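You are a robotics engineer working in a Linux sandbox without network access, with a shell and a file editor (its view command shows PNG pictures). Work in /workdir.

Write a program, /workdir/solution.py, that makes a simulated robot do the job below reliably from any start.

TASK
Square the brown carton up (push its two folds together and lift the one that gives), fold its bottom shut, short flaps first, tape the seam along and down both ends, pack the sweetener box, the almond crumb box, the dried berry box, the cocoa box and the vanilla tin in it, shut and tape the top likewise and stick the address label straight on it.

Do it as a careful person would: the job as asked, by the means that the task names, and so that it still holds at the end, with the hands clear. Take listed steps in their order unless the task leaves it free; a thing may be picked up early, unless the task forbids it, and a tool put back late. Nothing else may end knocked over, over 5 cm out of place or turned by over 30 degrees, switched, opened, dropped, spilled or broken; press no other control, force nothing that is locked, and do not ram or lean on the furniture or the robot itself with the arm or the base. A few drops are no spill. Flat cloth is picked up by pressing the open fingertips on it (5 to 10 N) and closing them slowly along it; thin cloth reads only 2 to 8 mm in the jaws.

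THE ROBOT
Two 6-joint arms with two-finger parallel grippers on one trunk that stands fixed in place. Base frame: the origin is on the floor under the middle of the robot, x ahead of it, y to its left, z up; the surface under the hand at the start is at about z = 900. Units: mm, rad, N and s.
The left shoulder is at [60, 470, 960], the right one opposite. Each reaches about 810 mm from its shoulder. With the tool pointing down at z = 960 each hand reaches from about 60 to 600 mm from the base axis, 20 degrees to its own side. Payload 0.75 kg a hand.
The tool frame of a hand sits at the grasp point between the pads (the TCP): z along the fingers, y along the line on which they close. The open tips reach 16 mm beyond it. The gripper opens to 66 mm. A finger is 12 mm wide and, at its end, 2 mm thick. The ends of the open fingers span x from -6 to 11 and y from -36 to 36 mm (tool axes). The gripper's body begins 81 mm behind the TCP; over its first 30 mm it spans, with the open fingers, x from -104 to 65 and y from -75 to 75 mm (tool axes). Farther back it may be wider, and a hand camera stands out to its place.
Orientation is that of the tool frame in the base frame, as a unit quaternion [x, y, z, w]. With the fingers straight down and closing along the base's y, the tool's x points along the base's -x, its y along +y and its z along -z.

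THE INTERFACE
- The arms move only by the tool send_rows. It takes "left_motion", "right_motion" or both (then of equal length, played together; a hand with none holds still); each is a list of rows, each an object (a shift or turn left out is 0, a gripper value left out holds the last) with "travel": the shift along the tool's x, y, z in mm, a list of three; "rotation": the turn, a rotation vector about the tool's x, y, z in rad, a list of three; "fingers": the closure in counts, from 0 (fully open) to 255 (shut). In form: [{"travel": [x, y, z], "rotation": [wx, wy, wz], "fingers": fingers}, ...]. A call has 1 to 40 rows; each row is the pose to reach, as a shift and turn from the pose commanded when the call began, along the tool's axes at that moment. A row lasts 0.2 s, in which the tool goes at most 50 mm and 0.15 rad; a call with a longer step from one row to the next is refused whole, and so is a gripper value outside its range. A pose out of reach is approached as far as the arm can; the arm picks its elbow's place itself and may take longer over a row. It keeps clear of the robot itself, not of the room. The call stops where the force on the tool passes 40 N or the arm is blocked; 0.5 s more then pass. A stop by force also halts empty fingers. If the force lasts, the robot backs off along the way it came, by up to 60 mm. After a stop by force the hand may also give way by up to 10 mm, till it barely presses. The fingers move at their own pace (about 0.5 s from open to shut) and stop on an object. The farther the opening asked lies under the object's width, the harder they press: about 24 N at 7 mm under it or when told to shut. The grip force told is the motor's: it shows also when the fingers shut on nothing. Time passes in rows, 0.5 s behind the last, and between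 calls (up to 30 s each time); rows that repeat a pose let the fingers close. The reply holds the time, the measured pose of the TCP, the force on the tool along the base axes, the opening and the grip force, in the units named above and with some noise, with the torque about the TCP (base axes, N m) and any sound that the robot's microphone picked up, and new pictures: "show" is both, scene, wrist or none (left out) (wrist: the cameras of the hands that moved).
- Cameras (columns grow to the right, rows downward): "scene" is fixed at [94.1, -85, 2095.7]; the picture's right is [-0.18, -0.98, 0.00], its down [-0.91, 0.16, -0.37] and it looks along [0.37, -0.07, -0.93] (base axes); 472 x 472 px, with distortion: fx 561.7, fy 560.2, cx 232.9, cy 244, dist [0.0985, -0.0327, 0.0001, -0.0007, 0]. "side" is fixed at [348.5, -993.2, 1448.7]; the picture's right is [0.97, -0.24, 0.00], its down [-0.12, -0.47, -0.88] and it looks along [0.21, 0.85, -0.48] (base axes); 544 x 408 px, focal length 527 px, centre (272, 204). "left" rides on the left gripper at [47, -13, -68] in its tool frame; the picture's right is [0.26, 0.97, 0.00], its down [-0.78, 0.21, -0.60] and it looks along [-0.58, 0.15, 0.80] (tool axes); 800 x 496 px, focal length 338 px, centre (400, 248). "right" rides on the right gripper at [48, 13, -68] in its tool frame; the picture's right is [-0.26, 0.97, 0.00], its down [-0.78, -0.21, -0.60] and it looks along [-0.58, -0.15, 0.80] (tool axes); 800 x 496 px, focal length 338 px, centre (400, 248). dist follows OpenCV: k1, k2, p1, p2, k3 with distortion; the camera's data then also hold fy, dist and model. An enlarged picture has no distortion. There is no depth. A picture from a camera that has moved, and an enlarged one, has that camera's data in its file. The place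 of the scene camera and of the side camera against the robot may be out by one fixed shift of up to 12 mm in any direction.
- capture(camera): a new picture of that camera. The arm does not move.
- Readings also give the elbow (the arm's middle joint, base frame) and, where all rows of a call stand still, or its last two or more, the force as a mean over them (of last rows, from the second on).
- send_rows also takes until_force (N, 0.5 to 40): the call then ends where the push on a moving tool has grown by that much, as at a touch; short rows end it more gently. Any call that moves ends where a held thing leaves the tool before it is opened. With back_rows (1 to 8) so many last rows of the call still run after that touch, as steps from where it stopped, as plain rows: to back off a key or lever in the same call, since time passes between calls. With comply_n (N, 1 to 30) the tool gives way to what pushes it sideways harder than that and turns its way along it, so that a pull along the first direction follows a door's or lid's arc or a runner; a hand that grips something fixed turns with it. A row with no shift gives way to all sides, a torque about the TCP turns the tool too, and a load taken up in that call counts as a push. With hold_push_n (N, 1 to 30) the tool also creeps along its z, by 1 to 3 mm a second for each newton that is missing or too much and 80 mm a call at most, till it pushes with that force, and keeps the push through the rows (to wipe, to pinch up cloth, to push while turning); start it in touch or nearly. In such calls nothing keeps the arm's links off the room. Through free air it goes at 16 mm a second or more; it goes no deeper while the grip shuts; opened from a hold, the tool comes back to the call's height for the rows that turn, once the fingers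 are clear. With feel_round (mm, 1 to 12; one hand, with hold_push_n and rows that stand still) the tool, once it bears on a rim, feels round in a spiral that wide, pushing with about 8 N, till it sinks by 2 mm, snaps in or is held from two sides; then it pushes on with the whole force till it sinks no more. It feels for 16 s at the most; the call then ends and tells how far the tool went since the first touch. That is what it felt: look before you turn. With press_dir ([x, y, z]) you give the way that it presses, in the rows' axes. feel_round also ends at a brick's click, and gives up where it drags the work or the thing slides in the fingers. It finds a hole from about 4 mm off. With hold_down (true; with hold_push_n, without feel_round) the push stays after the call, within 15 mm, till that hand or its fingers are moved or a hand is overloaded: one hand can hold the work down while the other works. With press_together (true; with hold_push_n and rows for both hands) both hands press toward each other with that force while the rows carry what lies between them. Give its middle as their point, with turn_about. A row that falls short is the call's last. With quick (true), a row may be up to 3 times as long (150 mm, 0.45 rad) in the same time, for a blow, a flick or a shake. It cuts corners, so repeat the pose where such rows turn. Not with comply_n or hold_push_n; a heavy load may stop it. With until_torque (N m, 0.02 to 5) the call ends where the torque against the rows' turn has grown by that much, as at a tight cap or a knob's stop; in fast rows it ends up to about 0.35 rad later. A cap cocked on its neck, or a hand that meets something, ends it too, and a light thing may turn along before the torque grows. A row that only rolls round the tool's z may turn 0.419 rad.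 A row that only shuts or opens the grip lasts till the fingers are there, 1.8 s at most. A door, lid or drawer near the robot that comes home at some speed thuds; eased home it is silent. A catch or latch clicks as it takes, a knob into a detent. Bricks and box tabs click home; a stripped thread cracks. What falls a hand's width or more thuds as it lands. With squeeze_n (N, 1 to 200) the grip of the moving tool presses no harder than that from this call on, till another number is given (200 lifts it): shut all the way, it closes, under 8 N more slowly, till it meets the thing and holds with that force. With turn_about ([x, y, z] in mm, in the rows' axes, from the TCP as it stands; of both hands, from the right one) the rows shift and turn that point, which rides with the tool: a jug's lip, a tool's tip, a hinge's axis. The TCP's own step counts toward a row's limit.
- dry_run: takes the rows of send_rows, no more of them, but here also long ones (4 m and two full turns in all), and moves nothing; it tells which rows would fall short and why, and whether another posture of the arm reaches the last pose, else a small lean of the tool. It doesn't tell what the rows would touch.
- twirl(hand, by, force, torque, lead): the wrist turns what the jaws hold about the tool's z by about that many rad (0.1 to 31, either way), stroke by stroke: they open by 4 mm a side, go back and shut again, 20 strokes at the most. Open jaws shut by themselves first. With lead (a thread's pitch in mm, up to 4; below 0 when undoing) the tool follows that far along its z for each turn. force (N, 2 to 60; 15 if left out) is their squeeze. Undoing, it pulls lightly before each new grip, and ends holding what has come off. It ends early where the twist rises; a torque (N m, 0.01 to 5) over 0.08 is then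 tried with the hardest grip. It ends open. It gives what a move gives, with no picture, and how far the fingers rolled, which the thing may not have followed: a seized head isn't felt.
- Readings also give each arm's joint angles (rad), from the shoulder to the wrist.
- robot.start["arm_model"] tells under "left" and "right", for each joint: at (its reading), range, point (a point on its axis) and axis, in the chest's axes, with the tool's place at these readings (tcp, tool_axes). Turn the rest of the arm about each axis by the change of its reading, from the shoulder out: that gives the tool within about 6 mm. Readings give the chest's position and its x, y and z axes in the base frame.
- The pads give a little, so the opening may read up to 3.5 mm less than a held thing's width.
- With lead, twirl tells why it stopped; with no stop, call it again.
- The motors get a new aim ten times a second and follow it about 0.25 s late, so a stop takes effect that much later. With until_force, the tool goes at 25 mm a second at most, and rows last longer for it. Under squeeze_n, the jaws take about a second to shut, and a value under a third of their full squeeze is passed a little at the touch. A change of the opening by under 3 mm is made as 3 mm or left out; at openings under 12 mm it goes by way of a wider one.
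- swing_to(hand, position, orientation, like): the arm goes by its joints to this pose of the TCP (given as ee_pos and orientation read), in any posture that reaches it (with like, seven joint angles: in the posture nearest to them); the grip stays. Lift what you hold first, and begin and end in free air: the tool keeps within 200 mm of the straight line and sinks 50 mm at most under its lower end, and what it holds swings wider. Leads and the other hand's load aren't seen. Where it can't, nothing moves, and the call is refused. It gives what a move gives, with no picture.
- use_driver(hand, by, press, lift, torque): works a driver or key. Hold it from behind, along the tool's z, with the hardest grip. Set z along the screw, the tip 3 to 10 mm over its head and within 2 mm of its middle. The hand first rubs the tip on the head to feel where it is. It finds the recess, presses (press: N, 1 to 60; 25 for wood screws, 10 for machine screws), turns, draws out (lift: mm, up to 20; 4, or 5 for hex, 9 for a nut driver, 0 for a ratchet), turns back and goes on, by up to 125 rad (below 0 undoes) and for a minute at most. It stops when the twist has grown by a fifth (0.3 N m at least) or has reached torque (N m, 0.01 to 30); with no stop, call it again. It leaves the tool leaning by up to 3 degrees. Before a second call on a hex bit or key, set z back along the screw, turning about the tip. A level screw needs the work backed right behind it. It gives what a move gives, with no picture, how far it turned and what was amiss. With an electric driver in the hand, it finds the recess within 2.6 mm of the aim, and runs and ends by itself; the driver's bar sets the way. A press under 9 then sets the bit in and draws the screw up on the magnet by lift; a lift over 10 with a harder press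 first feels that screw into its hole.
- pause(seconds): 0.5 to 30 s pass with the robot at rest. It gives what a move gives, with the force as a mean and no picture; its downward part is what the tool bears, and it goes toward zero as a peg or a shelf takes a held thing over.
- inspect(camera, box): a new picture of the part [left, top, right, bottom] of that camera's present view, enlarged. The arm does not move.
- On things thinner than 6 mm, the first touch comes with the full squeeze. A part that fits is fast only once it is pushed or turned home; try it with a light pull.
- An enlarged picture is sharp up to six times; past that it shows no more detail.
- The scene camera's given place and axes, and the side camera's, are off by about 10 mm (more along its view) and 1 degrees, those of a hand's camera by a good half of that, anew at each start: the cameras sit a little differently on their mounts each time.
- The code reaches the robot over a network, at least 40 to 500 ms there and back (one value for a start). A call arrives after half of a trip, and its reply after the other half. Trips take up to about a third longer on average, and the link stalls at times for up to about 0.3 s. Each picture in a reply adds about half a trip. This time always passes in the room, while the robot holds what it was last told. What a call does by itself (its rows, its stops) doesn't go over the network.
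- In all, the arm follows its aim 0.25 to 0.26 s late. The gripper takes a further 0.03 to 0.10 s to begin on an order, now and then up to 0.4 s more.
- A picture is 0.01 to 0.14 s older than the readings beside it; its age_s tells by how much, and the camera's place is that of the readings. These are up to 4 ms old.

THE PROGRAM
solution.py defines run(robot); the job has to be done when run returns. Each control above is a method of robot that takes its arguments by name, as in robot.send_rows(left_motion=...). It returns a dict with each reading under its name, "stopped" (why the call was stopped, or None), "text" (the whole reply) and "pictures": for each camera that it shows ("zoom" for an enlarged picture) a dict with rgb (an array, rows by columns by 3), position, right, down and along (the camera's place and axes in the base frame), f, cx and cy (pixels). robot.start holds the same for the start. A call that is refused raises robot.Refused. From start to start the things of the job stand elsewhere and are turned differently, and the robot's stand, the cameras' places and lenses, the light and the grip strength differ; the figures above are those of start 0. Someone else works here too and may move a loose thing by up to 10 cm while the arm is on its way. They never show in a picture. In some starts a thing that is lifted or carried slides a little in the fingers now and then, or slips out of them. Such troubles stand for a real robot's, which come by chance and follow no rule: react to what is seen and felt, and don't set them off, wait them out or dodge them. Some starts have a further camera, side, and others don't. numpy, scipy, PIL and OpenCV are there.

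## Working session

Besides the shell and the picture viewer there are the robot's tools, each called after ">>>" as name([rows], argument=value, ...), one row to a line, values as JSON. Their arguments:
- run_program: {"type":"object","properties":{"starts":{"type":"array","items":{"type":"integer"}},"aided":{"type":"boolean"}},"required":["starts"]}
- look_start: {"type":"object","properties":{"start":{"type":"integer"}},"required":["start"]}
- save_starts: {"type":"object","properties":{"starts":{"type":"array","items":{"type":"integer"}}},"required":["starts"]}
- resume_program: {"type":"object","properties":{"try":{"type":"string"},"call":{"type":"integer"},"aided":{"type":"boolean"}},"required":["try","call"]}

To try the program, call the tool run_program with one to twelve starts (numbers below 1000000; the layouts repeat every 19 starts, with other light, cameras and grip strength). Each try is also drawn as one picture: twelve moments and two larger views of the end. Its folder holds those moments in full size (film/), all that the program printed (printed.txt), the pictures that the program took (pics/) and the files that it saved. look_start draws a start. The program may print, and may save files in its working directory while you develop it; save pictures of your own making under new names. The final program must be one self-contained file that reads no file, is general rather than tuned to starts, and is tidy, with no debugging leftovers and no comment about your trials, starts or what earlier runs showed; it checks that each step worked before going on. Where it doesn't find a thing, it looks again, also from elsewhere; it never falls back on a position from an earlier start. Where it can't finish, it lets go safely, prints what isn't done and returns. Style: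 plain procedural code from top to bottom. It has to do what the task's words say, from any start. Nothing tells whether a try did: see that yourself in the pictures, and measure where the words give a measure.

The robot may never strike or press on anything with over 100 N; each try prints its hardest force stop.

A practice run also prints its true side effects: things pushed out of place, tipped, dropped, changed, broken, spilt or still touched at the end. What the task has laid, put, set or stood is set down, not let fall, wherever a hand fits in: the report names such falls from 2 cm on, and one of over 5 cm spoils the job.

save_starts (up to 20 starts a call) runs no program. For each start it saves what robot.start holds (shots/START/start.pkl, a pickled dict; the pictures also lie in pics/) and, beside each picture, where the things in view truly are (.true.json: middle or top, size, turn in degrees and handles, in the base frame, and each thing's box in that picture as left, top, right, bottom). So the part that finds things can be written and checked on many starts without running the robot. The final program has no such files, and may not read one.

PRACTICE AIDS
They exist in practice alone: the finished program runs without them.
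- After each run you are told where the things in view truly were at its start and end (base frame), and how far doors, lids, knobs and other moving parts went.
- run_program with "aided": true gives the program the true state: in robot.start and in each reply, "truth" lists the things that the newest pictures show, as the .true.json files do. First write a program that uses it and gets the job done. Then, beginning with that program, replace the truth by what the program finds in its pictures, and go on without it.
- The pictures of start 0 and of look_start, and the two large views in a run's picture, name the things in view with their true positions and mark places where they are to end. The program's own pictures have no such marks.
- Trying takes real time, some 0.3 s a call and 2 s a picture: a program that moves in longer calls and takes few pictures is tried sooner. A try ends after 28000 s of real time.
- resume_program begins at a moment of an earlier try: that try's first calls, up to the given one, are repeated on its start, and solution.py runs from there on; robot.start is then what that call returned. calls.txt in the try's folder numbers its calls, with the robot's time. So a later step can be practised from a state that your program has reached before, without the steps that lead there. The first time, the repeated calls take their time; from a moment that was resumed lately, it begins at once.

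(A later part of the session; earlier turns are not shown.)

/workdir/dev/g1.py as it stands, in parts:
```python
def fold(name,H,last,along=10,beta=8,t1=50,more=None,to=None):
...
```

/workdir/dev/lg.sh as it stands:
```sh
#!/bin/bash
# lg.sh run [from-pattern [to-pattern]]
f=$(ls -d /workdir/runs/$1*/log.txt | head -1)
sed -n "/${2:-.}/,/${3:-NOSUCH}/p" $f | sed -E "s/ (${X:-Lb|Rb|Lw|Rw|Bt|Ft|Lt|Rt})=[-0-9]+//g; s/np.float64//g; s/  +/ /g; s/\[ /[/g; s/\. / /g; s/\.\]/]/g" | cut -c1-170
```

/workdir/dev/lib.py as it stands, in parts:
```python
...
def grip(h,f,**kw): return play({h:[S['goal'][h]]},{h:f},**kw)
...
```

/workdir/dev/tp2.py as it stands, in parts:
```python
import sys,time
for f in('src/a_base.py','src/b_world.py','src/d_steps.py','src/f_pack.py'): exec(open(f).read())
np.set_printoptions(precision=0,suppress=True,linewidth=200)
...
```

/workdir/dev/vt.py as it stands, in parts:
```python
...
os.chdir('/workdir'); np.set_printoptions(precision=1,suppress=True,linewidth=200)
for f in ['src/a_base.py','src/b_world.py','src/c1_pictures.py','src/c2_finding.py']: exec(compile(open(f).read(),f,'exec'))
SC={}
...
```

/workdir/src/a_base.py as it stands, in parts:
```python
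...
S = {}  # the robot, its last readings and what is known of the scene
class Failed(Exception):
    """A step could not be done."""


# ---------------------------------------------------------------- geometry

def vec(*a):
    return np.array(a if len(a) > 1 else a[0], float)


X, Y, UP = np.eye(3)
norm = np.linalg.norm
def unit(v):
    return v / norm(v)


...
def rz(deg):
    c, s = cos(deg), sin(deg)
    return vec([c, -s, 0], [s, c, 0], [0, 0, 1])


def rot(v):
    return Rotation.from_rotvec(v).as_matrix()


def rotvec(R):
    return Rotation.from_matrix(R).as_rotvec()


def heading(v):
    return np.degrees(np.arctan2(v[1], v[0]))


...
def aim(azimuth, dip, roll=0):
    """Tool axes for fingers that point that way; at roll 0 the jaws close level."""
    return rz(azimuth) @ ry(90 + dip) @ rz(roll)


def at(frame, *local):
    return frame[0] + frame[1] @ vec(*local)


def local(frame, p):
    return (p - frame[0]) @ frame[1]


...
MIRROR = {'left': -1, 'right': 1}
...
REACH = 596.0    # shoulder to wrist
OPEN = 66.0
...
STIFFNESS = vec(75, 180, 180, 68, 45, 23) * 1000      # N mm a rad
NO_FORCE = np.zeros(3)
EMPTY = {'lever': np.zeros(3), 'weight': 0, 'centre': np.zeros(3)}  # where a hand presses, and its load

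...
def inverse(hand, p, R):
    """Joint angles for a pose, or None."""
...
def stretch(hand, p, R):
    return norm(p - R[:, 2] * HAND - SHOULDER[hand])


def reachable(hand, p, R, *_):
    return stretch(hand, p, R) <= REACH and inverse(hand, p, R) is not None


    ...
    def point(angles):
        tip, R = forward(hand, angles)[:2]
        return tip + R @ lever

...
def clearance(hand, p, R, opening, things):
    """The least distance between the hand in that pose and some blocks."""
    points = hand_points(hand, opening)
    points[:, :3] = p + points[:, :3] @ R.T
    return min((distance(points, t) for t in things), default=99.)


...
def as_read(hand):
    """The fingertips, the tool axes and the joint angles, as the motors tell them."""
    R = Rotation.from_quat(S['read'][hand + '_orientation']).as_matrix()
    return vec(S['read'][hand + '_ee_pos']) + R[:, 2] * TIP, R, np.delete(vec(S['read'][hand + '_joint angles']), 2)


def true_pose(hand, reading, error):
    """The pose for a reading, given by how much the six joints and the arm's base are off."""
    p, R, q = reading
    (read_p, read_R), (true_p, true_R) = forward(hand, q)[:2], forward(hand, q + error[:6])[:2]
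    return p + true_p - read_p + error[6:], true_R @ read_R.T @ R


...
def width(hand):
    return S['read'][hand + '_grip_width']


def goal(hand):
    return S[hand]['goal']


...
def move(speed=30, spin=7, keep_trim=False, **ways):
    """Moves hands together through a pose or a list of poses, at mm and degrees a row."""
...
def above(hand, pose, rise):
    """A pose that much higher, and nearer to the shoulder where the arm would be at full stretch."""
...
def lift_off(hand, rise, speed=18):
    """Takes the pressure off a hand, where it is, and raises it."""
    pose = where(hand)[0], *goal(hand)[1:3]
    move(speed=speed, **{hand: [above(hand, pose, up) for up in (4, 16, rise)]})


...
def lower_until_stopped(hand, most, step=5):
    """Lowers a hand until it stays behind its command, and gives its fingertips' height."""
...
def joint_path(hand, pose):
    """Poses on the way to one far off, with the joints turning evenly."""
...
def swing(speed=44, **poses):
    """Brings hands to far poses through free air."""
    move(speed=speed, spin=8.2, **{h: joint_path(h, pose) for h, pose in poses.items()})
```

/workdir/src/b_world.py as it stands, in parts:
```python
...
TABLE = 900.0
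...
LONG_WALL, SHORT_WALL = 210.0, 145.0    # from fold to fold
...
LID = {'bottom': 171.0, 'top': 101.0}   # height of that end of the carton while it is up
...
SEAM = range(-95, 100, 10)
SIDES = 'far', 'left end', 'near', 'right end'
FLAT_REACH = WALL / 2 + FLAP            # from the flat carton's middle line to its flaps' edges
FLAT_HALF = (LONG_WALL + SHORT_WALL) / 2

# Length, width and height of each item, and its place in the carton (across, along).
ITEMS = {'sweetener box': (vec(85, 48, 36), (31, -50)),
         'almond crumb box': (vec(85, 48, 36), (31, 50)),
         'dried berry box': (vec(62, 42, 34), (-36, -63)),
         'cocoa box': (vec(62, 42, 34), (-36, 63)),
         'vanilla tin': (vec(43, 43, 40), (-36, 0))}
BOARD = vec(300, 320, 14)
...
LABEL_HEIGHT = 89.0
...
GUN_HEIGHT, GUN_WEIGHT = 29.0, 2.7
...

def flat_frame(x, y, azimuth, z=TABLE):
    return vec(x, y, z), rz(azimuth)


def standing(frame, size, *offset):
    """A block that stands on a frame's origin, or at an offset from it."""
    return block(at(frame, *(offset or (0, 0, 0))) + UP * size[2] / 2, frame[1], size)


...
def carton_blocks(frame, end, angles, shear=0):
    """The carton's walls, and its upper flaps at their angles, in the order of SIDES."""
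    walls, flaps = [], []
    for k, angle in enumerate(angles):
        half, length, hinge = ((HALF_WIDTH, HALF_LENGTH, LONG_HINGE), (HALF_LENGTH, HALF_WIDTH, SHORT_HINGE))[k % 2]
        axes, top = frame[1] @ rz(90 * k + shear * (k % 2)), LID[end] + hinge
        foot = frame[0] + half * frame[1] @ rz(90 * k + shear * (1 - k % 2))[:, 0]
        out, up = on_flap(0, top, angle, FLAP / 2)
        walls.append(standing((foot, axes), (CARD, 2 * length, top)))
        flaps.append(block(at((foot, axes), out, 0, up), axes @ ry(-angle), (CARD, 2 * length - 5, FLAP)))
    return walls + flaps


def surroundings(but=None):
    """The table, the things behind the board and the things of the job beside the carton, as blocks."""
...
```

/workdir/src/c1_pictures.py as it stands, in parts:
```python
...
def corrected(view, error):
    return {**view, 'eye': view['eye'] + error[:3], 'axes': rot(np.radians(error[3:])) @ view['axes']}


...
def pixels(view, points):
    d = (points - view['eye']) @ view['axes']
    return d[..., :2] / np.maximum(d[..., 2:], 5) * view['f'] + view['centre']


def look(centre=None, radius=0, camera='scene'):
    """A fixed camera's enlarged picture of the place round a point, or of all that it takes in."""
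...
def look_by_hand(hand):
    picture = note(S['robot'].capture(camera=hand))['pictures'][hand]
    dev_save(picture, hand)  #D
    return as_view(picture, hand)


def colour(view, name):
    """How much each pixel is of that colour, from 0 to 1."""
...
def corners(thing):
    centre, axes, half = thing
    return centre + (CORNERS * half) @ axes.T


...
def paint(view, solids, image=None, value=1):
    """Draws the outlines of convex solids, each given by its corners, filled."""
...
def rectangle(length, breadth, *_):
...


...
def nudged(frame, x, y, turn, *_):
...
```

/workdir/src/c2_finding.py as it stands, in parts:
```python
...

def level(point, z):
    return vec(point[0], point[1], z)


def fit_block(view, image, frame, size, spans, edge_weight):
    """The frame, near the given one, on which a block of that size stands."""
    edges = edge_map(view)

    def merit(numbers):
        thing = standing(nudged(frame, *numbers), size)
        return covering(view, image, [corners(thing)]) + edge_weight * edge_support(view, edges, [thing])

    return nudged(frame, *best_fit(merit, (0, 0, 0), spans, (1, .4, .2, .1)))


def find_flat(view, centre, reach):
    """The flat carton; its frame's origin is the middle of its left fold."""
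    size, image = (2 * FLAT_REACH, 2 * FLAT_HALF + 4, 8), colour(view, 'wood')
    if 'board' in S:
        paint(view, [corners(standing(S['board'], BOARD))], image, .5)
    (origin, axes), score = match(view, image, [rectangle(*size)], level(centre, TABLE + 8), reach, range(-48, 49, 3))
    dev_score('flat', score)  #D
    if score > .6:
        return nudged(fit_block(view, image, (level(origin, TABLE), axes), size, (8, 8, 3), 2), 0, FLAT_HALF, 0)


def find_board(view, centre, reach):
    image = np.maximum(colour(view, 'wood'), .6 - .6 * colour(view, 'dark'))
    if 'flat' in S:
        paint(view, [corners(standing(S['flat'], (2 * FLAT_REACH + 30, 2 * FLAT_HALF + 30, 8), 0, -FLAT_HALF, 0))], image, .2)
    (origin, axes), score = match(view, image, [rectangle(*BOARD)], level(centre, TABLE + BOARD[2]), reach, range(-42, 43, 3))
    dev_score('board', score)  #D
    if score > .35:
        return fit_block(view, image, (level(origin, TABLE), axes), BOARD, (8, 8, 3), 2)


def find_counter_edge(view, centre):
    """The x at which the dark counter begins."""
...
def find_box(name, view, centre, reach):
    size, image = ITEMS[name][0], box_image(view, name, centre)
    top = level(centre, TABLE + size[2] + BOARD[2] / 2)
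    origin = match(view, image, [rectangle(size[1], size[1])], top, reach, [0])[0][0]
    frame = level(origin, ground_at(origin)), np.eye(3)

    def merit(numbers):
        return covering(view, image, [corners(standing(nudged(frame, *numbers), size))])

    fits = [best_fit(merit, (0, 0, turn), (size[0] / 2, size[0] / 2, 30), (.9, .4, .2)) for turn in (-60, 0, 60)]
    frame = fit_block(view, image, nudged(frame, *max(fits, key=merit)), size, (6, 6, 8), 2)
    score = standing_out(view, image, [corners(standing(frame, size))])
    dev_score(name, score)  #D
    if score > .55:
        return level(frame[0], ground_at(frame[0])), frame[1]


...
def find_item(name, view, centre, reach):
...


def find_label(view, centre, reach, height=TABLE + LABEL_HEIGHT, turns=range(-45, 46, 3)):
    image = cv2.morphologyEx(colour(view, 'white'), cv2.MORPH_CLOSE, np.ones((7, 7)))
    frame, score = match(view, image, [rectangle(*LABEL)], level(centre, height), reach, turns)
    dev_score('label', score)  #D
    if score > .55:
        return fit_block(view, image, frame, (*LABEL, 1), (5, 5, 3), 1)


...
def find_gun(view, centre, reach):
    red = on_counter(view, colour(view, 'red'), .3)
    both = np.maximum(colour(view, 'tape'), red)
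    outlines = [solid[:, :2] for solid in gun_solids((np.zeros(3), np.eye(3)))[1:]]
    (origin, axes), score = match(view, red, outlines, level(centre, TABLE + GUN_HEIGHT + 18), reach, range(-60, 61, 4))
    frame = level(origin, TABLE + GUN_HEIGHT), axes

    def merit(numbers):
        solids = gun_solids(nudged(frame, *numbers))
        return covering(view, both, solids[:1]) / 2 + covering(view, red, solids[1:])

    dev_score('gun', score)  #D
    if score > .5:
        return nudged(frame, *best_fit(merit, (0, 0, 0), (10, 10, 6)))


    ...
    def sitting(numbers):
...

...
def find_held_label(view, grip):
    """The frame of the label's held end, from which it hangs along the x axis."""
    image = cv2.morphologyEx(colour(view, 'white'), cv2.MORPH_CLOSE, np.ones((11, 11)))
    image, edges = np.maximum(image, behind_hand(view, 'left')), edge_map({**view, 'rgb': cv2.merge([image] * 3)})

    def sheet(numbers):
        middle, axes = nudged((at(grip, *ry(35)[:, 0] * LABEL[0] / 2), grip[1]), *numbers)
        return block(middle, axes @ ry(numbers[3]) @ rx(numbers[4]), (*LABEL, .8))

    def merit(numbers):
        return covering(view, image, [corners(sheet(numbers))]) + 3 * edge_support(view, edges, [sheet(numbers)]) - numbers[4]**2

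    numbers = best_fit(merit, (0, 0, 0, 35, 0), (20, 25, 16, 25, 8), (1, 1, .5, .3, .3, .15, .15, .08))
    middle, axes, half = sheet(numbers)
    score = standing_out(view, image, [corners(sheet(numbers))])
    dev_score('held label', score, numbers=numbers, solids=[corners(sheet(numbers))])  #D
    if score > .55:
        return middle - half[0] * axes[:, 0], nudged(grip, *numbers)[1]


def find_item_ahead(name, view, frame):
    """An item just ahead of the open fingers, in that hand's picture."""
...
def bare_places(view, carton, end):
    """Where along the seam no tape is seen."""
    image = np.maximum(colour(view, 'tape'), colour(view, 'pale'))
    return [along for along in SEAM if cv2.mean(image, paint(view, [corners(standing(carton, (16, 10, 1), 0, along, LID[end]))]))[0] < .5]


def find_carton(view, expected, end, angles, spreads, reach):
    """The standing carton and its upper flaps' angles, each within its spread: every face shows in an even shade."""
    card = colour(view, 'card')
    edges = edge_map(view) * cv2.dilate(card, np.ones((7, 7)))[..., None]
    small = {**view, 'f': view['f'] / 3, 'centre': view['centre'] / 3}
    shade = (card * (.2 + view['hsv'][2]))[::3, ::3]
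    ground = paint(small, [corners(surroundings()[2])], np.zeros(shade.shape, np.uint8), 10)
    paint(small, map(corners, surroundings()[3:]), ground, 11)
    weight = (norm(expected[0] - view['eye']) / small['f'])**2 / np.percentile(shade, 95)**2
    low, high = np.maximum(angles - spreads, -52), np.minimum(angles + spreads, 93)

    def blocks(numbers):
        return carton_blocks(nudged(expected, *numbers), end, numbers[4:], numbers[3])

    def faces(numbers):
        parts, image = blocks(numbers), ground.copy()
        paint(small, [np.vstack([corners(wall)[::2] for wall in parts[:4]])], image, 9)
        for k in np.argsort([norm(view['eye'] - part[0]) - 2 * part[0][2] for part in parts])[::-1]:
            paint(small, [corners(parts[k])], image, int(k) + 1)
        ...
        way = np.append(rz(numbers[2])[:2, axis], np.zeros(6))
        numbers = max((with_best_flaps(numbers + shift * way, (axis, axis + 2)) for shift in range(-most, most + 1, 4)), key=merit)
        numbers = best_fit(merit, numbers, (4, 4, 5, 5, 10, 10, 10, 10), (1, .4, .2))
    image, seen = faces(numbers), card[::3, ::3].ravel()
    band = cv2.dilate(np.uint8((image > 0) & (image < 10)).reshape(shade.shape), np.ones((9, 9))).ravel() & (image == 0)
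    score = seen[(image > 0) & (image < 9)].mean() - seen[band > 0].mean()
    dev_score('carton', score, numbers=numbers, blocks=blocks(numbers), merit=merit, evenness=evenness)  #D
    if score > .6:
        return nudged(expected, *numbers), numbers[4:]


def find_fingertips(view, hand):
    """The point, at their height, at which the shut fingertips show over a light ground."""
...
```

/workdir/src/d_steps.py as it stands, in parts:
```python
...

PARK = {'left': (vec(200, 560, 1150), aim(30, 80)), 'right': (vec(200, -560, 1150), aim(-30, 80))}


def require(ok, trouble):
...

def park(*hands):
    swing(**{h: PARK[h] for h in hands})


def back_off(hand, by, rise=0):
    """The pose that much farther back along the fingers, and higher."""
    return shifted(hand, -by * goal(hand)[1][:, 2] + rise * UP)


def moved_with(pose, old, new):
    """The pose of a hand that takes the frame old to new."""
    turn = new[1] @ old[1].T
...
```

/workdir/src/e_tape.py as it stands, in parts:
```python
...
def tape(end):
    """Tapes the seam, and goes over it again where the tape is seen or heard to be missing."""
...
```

```bash
cd /workdir; grep -n "address\|C\[" runs/086_start19/log.txt | tail -8; X=Bw dev/lg.sh 086 | grep "free\|CKPT" | cut -c1-150; X='Lw|Rw|Bw' dev/lg.sh 080_start27 | grep "free\|gable\|CKPT" | cut -c1-150
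```

```text
95:    733  C[ 495 -127  950] y-51 t90 Bb=90 Bt=90 Fb=90 Ft=90 Lb=90 Lt=90 Lw=87 Rt=90
130:    759 taped C[ 495 -127  950] y-51 t90 Bt=90 Bw=93 Fb=90 Ft=90 Lb=90 Lt=90 Lw=87 Rt=90
135:    769  C[ 495 -127  950] y-51 t90 Bw=93
138:    774  C[ 495 -127  950] y-51 t90 Bw=93
140:     address label [464.0, 200.0, 1022.0] -93.0 36 
141:    over address label [423.0, -157.0, 1054.0] -143.0 33 
144:     address label [427.0, -166.0, 1008.0] -141.0 2 
145:    out address label [426.0, -165.0, 1000.0] -141.0 0 
 608 free C[492 -134 950] y-53 t90 Bt=-32 Fb=90 Ft=-43 Lb=90 Lt=24 Lw=87
 622 free C[491 -134 950] y-53 t90 Bt=-32 Fb=90 Ft=-43 Lt=24 Rb=90 Rt=23 Rw=87
 637 free C[492 -134 950] y-53 t90 Bb=90 Fb=90 Ft=-43 Lb=90 Lt=105 Lw=87 Rt=76
 652 free C[492 -132 950] y-53 t90 Bt=-32 Fb=90 Ft=-43 Lb=90 Lt=78 Lw=87 Rt=76
CKPT topshort 653 t 1200.7
 665 free C[493 -131 950] y-53 t90 Bb=90 Bt=-33 Ft=35 Lt=88 Lw=87 Rt=91 Rw=87
CKPT trapped 668 t 1237.2
CKPT top 690 t 1300.9
CKPT guntop 710 t 1333.1
CKPT hovertop 716 t 1347.3
CKPT edge 740 t 1386.6
CKPT taped2 773 t 1464.9
CKPT label 793 t 1490.1
CKPT survey 24 t 41.0
CKPT pinch 53 t 92.3
CKPT open 64 t 126.3
CKPT crease 68 t 149.2
 75 free C[314 -288 1021] y-53 t90 Bb=-5
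CKPT stand 76 t 167.8
 87 free C[327 -279 1021] y-54 t90 Bb=-5 Lb=24
 99 free C[316 -290 1021] y-53 t90 Bb=-5 Lb=24 Rb=25
 113 free C[316 -291 1021] y-54 t90 Bb=-5 Lb=93 Rb=87
 129 free C[305 -275 1021] y-54 t90 Bb=-5 Lb=88 Rb=86
CKPT short 130 t 297.9
 138 gable C[325 -278 1021] y-48 t90 Bb=2 Bt=2 Fb=52 Lb=89 Lt=2 Rb=87
 148 gable C[346 -288 1021] y-39 t90 Bb=25 Fb=52 Lb=89 Rb=88
CKPT long 150 t 363.1
CKPT gunbottom 176 t 420.1
CKPT hoverbottom 183 t 436.7
CKPT edge 267 t 585.5
CKPT cut 291 t 620.0
```

```bash
cd /workdir; python3 - <<'E'
p='src/c2_finding.py'; s=open(p).read()
def rep(a,b):
    global s
    assert a in s, a
    s=s.replace(a,b)
rep('''    """The flat carton; its frame's origin is the middle of its left fold."""
    size, image = (2 * FLAT_REACH, 2 * FLAT_HALF + 4, 8), colour(view, 'wood')
''','''    image = colour(view, 'wood')
''')
rep("[rectangle(*size)], level(centre, TABLE + 8)","[rectangle(*FLAT)], level(centre, TABLE + FLAT[2])")
rep("return nudged(fit_block(view, image, (level(origin, TABLE), axes), size, (8, 8, 3), 2), 0, FLAT_HALF, 0)","return fit_block(view, image, (level(origin, TABLE), axes), FLAT, (8, 8, 3))")
rep("[corners(standing(S['flat'], (2 * FLAT_REACH + 30, 2 * FLAT_HALF + 30, 8), 0, -FLAT_HALF, 0))], image, .2)\n","[corners(standing(S['flat'], FLAT + (30, 30, 0)))], image, .2)\n    if 'carton' in S:\n        paint(view, map(corners, carton_blocks(S['carton'], S['end'], S['flaps'])), image, .3)\n")
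rep("def fit_block(view, image, frame, size, spans, edge_weight):","def fit_block(view, image, frame, size, spans, edge_weight=2):")
rep("BOARD, (8, 8, 3), 2)","BOARD, (8, 8, 3))")
rep("size, (6, 6, 8), 2)","size, (6, 6, 8))")
rep("def find_label(view, centre, reach, height=TABLE + LABEL_HEIGHT, turns=range(-45, 46, 3)):","def find_label(view, centre, reach, height=TABLE + LABEL_HEIGHT, turns=range(-45, 46, 3)):")
rep("    if score > .5:\n        return sitting(numbers)","    if score > .35:\n        return sitting(numbers)")
rep("return middle - half[0] * axes[:, 0], nudged(grip, *numbers)[1]","return middle - half[0] * axes[:, 0], grip[1] @ rot(rotvec(grip[1].T @ axes) * UP)")
rep('''    return [along for along in SEAM if cv2.mean(image, paint(view, [corners(standing(carton, (16, 10, 1), 0, along, LID[end]))]))[0] < .5]
''','''
    def taped(across, along):
        return cv2.mean(image, paint(view, [corners(standing(carton, (8, 10, 1), across, along, LID[end]))]))[0] > .45

    return [along for along in SEAM if not (taped(-7, along) and taped(7, along))]
''')
rep('''def find_carton(view, expected, end, angles, spreads, reach):
    """The standing carton and its upper flaps' angles, each within its spread: every face shows in an even shade."""''','''def find_carton(view, expected, end, angles, low, high, reach):
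    """The standing carton and its upper flaps' angles, from low to high: each of its faces shows in an even shade."""''')
rep("    low, high = np.maximum(angles - spreads, -52), np.minimum(angles + spreads, 93)\n","")
rep("        return nudged(expected, *numbers), numbers[4:]","        return *nudged(expected, *numbers), numbers[4:]")
open(p,'w').write(s)

p='src/b_world.py'; s=open(p).read()
rep("FLAT_HALF = (LONG_WALL + SHORT_WALL) / 2\n","FLAT_HALF = (LONG_WALL + SHORT_WALL) / 2\nFLAT = vec(2 * FLAT_REACH, 2 * FLAT_HALF + 4, 7)\n")
rep("SIDES = 'far', 'left end', 'near', 'right end'\n","FAR, LEFT_END, NEAR, RIGHT_END = range(4)   # the order in which walls and flaps are listed\n")
rep("and its upper flaps at their angles, in the order of SIDES.","and its upper flaps at their angles.")
rep("def flat_frame(","def level(point, z):\n    return vec(point[0], point[1], z)\n\n\ndef flat_frame(")
s=s.rstrip()+'\n\n'
open(p,'w').write(s)
p='src/c2_finding.py'; s=open(p).read()
rep("def level(point, z):\n    return vec(point[0], point[1], z)\n\n\n","")
open(p,'w').write(s.rstrip()+'\n\n')
p='src/c1_pictures.py'; s=open(p).read(); open(p,'w').write(s.rstrip()+'\n\n')

p='src/d_steps.py'; s=open(p).read()
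a=s.index("PARK = {"); b=s.index("def back_off")
helpers=s[a:b]; s=s[:a]+s[b:]
open(p,'w').write(s)
p='src/a_base.py'; s=open(p).read()
s=s.rstrip()+'''


def park(*hands):
    swing(**{h: PARK[h] for h in hands})


def holds(hand, size):
    return size - 4.5 < width(hand) < size + 3 and width(hand) > 1

'''
rep('''    """A step could not be done."""
''','''    """A step could not be done."""


def require(ok, trouble):
    if not ok:
        raise Failed(trouble)
''')
rep("NO_FORCE = np.zeros(3)\n","PARK = {'left': (vec(200, 560, 1150), aim(30, 80)), 'right': (vec(200, -560, 1150), aim(-30, 80))}\nNO_FORCE = np.zeros(3)\n")
open(p,'w').write(s)
E
cat > src/c3_seeing.py <<'E'
# ---------------------------------------------------------------- looking for things

def other_views(centre, radius):
    """Pictures of a place from farther round and from elsewhere."""
    yield look()
    if 'side' in S['fixed']:
        yield look(centre, radius + 120, 'side')
    for hand in sorted(SHOULDER, key=lambda h: norm(centre - SHOULDER[h])):
        if norm(goal(hand)[0] - PARK[hand][0]) < 1 and norm(centre - SHOULDER[hand]) < 750:
            out = unit((centre - SHOULDER[hand]) * (1, 1, 0))
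            swing(**{hand: above(hand, (level(centre, TABLE) - 90 * out, aim(heading(out), 88), OPEN), 290)})
            view = look_by_hand(hand)
            park(hand)
            yield view


def find(what, finder, centre, radius, reach, view=None):
    """Looks for a thing where it is expected, then farther round and from elsewhere."""
    found = view and finder(view, centre, reach) or finder(look(centre, radius), centre, reach)
    if not found:
        rough = next(filter(None, (finder(other, centre, reach + 250) for other in other_views(centre, radius))), None)
        require(rough, f'the {what} was not found')
        found = finder(look(rough[0], radius), rough[0], 50) or rough
    dev_found(what, found)  #D
    return found


def see_flat(expected=None):
    """The flat carton's frame, with the origin in the middle of its left fold."""
    centre = at(expected, 0, -FLAT_HALF, 0) if expected else S['flat'][0]
    S['flat'] = find('flat carton', find_flat, centre, 280, 110)
    return nudged(S['flat'], 0, FLAT_HALF, 0)


def see_gun():
    S['gun'] = find('tape gun', find_gun, S['gun'][0], 230, 130)
    return S['gun']


def see_label(view=None):
    S['label'] = find('label', find_label, S['label'][0], 170, 110, view)
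    return S['label']


def see_item(name, view=None):
    centre, reach = (S[name][0], 125) if name in S else (S['board'][0], 200)
    S[name] = find(name, lambda *a: find_item(name, *a), centre, reach + 60, reach, view)


def see_board(names=()):
    """Finds the board, the label on it and some items."""
    view = look(at(S['board'], 0, 0, 40), 250)
    S['board'] = find('board', find_board, S['board'][0], 300, 110, view)
    see_label(view)
    for name in names:
        see_item(name, view)


def survey():
    """Finds all the things of the job, in front of the robot."""
    view = look()
    S['flat'] = find('flat carton', find_flat, vec(480, -200, TABLE), 500, 300, view)
    S['board'] = find('board', find_board, at(S['flat'], 0, 330, 0), 450, 250, view)
    S['edge'] = find_counter_edge(view, S['board'][0]) - 5
    S['label'] = find('label', find_label, S['board'][0], 300, 220, view)
    S['gun'] = find('tape gun', find_gun, at(S['flat'], 0, 0, GUN_HEIGHT) - 350 * Y, 300, 220)
    see_board(ITEMS)
    print('   edge %.0f' % S['edge'])  #D


def see_carton(end, short, long, limits=None):
    """Finds the standing carton. Its upper short and long flaps are expected at those angles, the long within limits."""
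    angles = np.ravel(np.transpose([np.broadcast_to(long, 2), (short, short)])) * 1.
    low, high = angles + np.outer((-1, 1), (24, 36) * 2) * (angles[::2].min() < 85)
    if limits:
        low[::2], high[::2] = limits

    def finder(view, centre, reach):
        S['carton view'] = view
        return find_carton(view, (level(centre, TABLE), S['carton'][1]), end, angles, low, np.minimum(high, 93), min(reach, 160))

    S['end'] = end
    origin, axes, S['flaps'] = find('carton', finder, at(S['carton'], 0, 0, 100), 210, 60)
    S['carton'] = origin, axes
    return S['carton']


def see_long_flap(end, side):
    see_carton(end, 85, S['flaps'][::2], (-52, 64))
    return S['flaps'][side]


def see_bare_seam(end):
    """Where the seam has no tape."""
    carton = see_carton(end, 90, 90)
    bare = bare_places(S.pop('carton view'), carton, end)
    print('   bare', bare)  #D
    if len(bare) > len(SEAM) / 2:
        see_carton(end, 90, 53, (35, 93))
    return bare


def is_ahead(hand, name, frame):
    """Whether an item still stands where the hand is about to take it."""
    seen = find_item_ahead(name, look_by_hand(hand), frame)
    print('   ahead', seen and local(frame, seen[0]), SC['ahead'])  #D
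    return bool(seen) and (np.abs(local(frame, seen[0])[:2]) < (27, 11)).all()


# ---------------------------------------------------------------- calibration
# The scene camera is a little off its given place, and the joints off their readings.
# Both errors are fitted to where the camera sees the fingertips, and to where these touch down.

CAMERA_DOUBT = vec(8, 8, 13, .8, .8, .6)
ARM_DOUBT = vec(*np.radians((1.2, .6, .5, 3, 1.5, 0)), 5, 5, 5)
SEEN_TIP = vec(2.8, 0, -3)   # the middle of the fingertips' outline in the tool's axes


def light_spots():
    """Bare places on the board and on the flat carton."""
    return ([at(S['board'], x, y, BOARD[2]) for x, y in ((0, -50), (-10, -110))]
            + [at(S['flat'], x, y, FLAT[2]) for x, y in ((-40, 100), (45, 70), (-30, -95))])


def clear_way(hand, pose):
    return min(clearance(hand, *step, surroundings()) for step in joint_path(hand, pose)) > 35


def showing_poses(hand, count):
    """Poses as unlike as can be, in which the camera sees the shut fingers from the side, over a light spot."""
    options, things = [], surroundings()
    for spot, rise, turn, dip, roll in itertools.product(
            light_spots(), (150, 230, 310), range(-70, 71, 35), (8, 30, 52), (-90, 90)):
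        ray = unit(S['fixed']['scene']['eye'] - spot)
        p = spot + ray * rise / ray[2]
        R = aim(heading(p - SHOULDER[hand]) + turn, dip, roll)
        q = inverse(hand, p, R)
        if (q is not None and 230 < stretch(hand, p, R) < REACH - 15 and q[4] > .3 and abs(q[3]) < 2.2
                and abs(q[5]) < 2.7 and abs(R[:, 2] @ ray) < .66 and clearance(hand, p, R, 0, things) > 55):
            options.append((q * (2.5, 2, 2, 1, 1.3, 0), (p, R, 0)))
    chosen = []
    while options and len(chosen) < count:
        options.sort(key=lambda option: min((norm(option[0] - other[0]) for other in chosen), default=option[0][3]))
        option = options.pop()
        if clear_way(hand, option[1]):
            chosen.append(option)
    return [pose for _, pose in chosen]


def sight_fingertips(hand):
    """Shows the fingertips to the camera in several poses; gives the readings and where they are seen."""
    poses, sightings = showing_poses(hand, 8), []
    while poses:
        poses.sort(key=lambda pose: -np.abs(inverse(hand, *pose[:2]) - S[hand]['q']).max())
        pose = poses.pop()
        if not clear_way(hand, pose):
            park(hand)
        swing(**{hand: pose})
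        view = look(pose[0], 105)
        seen = find_fingertips(view, hand)
        if seen is not None:
            sightings.append((hand, as_read(hand), view, pixels(view, seen)))
    park(hand)
    require(len(sightings) > 3, f'the camera does not see the {hand} hand')
    return sightings


def touch_spot(hand):
    """Sets the fingertips down on a spot of known height; gives the reading and that height, if one is in reach."""
    for (dip, turn), spot in itertools.product(((80, 0), (60, 0), (45, 0), (45, -30), (45, 30)), light_spots()):
        pose = spot + 16 * UP, aim(heading(spot - SHOULDER[hand]) + turn, dip), 0
        if reachable(hand, spot + 60 * UP, pose[1]) and clearance(hand, *pose, surroundings()[3:]) > 22:
            swing(**{hand: above(hand, pose, 150)})
            move(**{hand: pose})
            lower_until_stopped(hand, 45)
            touch = hand, as_read(hand), spot[2]
            lift_off(hand, 150, 30)
            park(hand)
            return [touch]
    return []


def fit_errors(sightings, touches):
    upright = [(hand, inverse(hand, SHOULDER[hand] + rz(MIRROR[hand] * turn)[:, 0] * far, aim(0, 90)))
               for hand in SHOULDER for turn in (0, 50) for far in (300, 520)]

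    def errors(shares):
        return {'scene': shares[:6] * CAMERA_DOUBT, 'left': shares[6:15] * ARM_DOUBT, 'right': shares[15:] * ARM_DOUBT}

    def residuals(shares):
        error, out = errors(shares), []
        for hand, reading, view, seen in sightings:
            p = at(true_pose(hand, reading, error[hand]), *SEEN_TIP)
            out += [*(pixels(corrected(view, error['scene']), p) - seen) * norm(p - view['eye']) / view['f'] / 1.2]
        for hand, reading, height in touches:
            p, R = true_pose(hand, reading, error[hand])
            out.append((p[2] + 2.5 * R[2, 0] - 6 * abs(R[2, 0]) - height) / 1.2)
        for hand, q in upright:
            out += [*true_pose(hand, (np.zeros(3), np.eye(3), q), error[hand])[0] / 8]
        return [*out, *shares]

    fit = least_squares(residuals, np.zeros(24), loss='soft_l1', f_scale=2, ftol=1e-4)
    S['error'].update(errors(fit.x))
    print('   calibration', len(sightings), (1.2 * fit.fun[:2 * len(sightings) + len(touches)]).round().astype(int), S['error']['scene'], *(np.append(np.degrees(S['error'][h][:5]), S['error'][h][6:]) for h in SHOULDER))  #D


def calibrate():
    park('left', 'right')
    survey()
    sightings = [sighting for hand in SHOULDER for sighting in sight_fingertips(hand)]
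    fit_errors(sightings, [])
    survey()
    fit_errors(sightings, [touch for hand in SHOULDER for touch in touch_spot(hand)])
    survey()

E
grep -n "see_\|SPLAY\|S\['carton'\] =" src/[d-g]*.py | cut -c1-140
```

```text
src/d_steps.py:127:        flat = see_flat(expected)
src/d_steps.py:158:            return see_flat(flat)
src/d_steps.py:246:    S['carton'] = centre, axes
src/d_steps.py:265:    S['carton'] = place
src/d_steps.py:293:    S['carton'] = place
src/d_steps.py:301:        S['carton'] = carton = see_carton(end, short, long)
src/d_steps.py:329:SPLAY = 35   # how far the top's long flaps rest outward while the carton is packed
src/d_steps.py:356:        S['carton'] = see_carton(end, 0, long)
src/d_steps.py:404:    S['carton'] = see_carton(end, 25, long)
src/d_steps.py:406:    S['carton'] = see_carton(end, 70, long)
src/d_steps.py:462:        rest = see_flap(end, hand)
src/d_steps.py:468:        S['carton'] = centre, rz(np.clip(turn, -7, 7)) @ axes
src/d_steps.py:509:    fold_short_flaps('top', -SPLAY)
src/d_steps.py:512:        rest = see_flap('top', 'left')
src/e_tape.py:25:        S['gun'] = gun = graspable(see_gun())
src/e_tape.py:79:        origin, axes = see_held_gun((tips + R @ origin, R @ axes))
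src/e_tape.py:264:        bare, long = see_bare_seam(end)
src/f_pack.py:8:    S['carton'] = see_carton('bottom', 90, 90)
src/f_pack.py:10:    S['carton'] = carton = see_carton('bottom', 90, 90)
src/f_pack.py:39:    S['carton'] = carton = see_carton('top', 0, 0)
src/f_pack.py:53:    move(speed=6, spin=4, **together(bending(angle, 7, 0, min(6, angle / 3)) for angle in np.linspace(0, SPLAY / 0.58, 7)))
src/f_pack.py:56:    move(speed=10, spin=5, **bending(SPLAY, 14))
src/f_pack.py:58:    move(speed=15, left=bending(SPLAY - 10, 24, 70)['left'], right=back_off('right', 70))
src/f_pack.py:201:        S['carton'] = see_carton('top', 0, -SPLAY)
src/f_pack.py:202:        S[name] = see_item(name)
src/f_pack.py:203:        things = surroundings(name) + carton_blocks(S['carton'], 'top', (-SPLAY, 0) * 2)
src/g_label.py:6:        S['label'] = label = see_label()
src/g_label.py:27:    S['carton'] = carton = see_carton('top', 90, 90)
```

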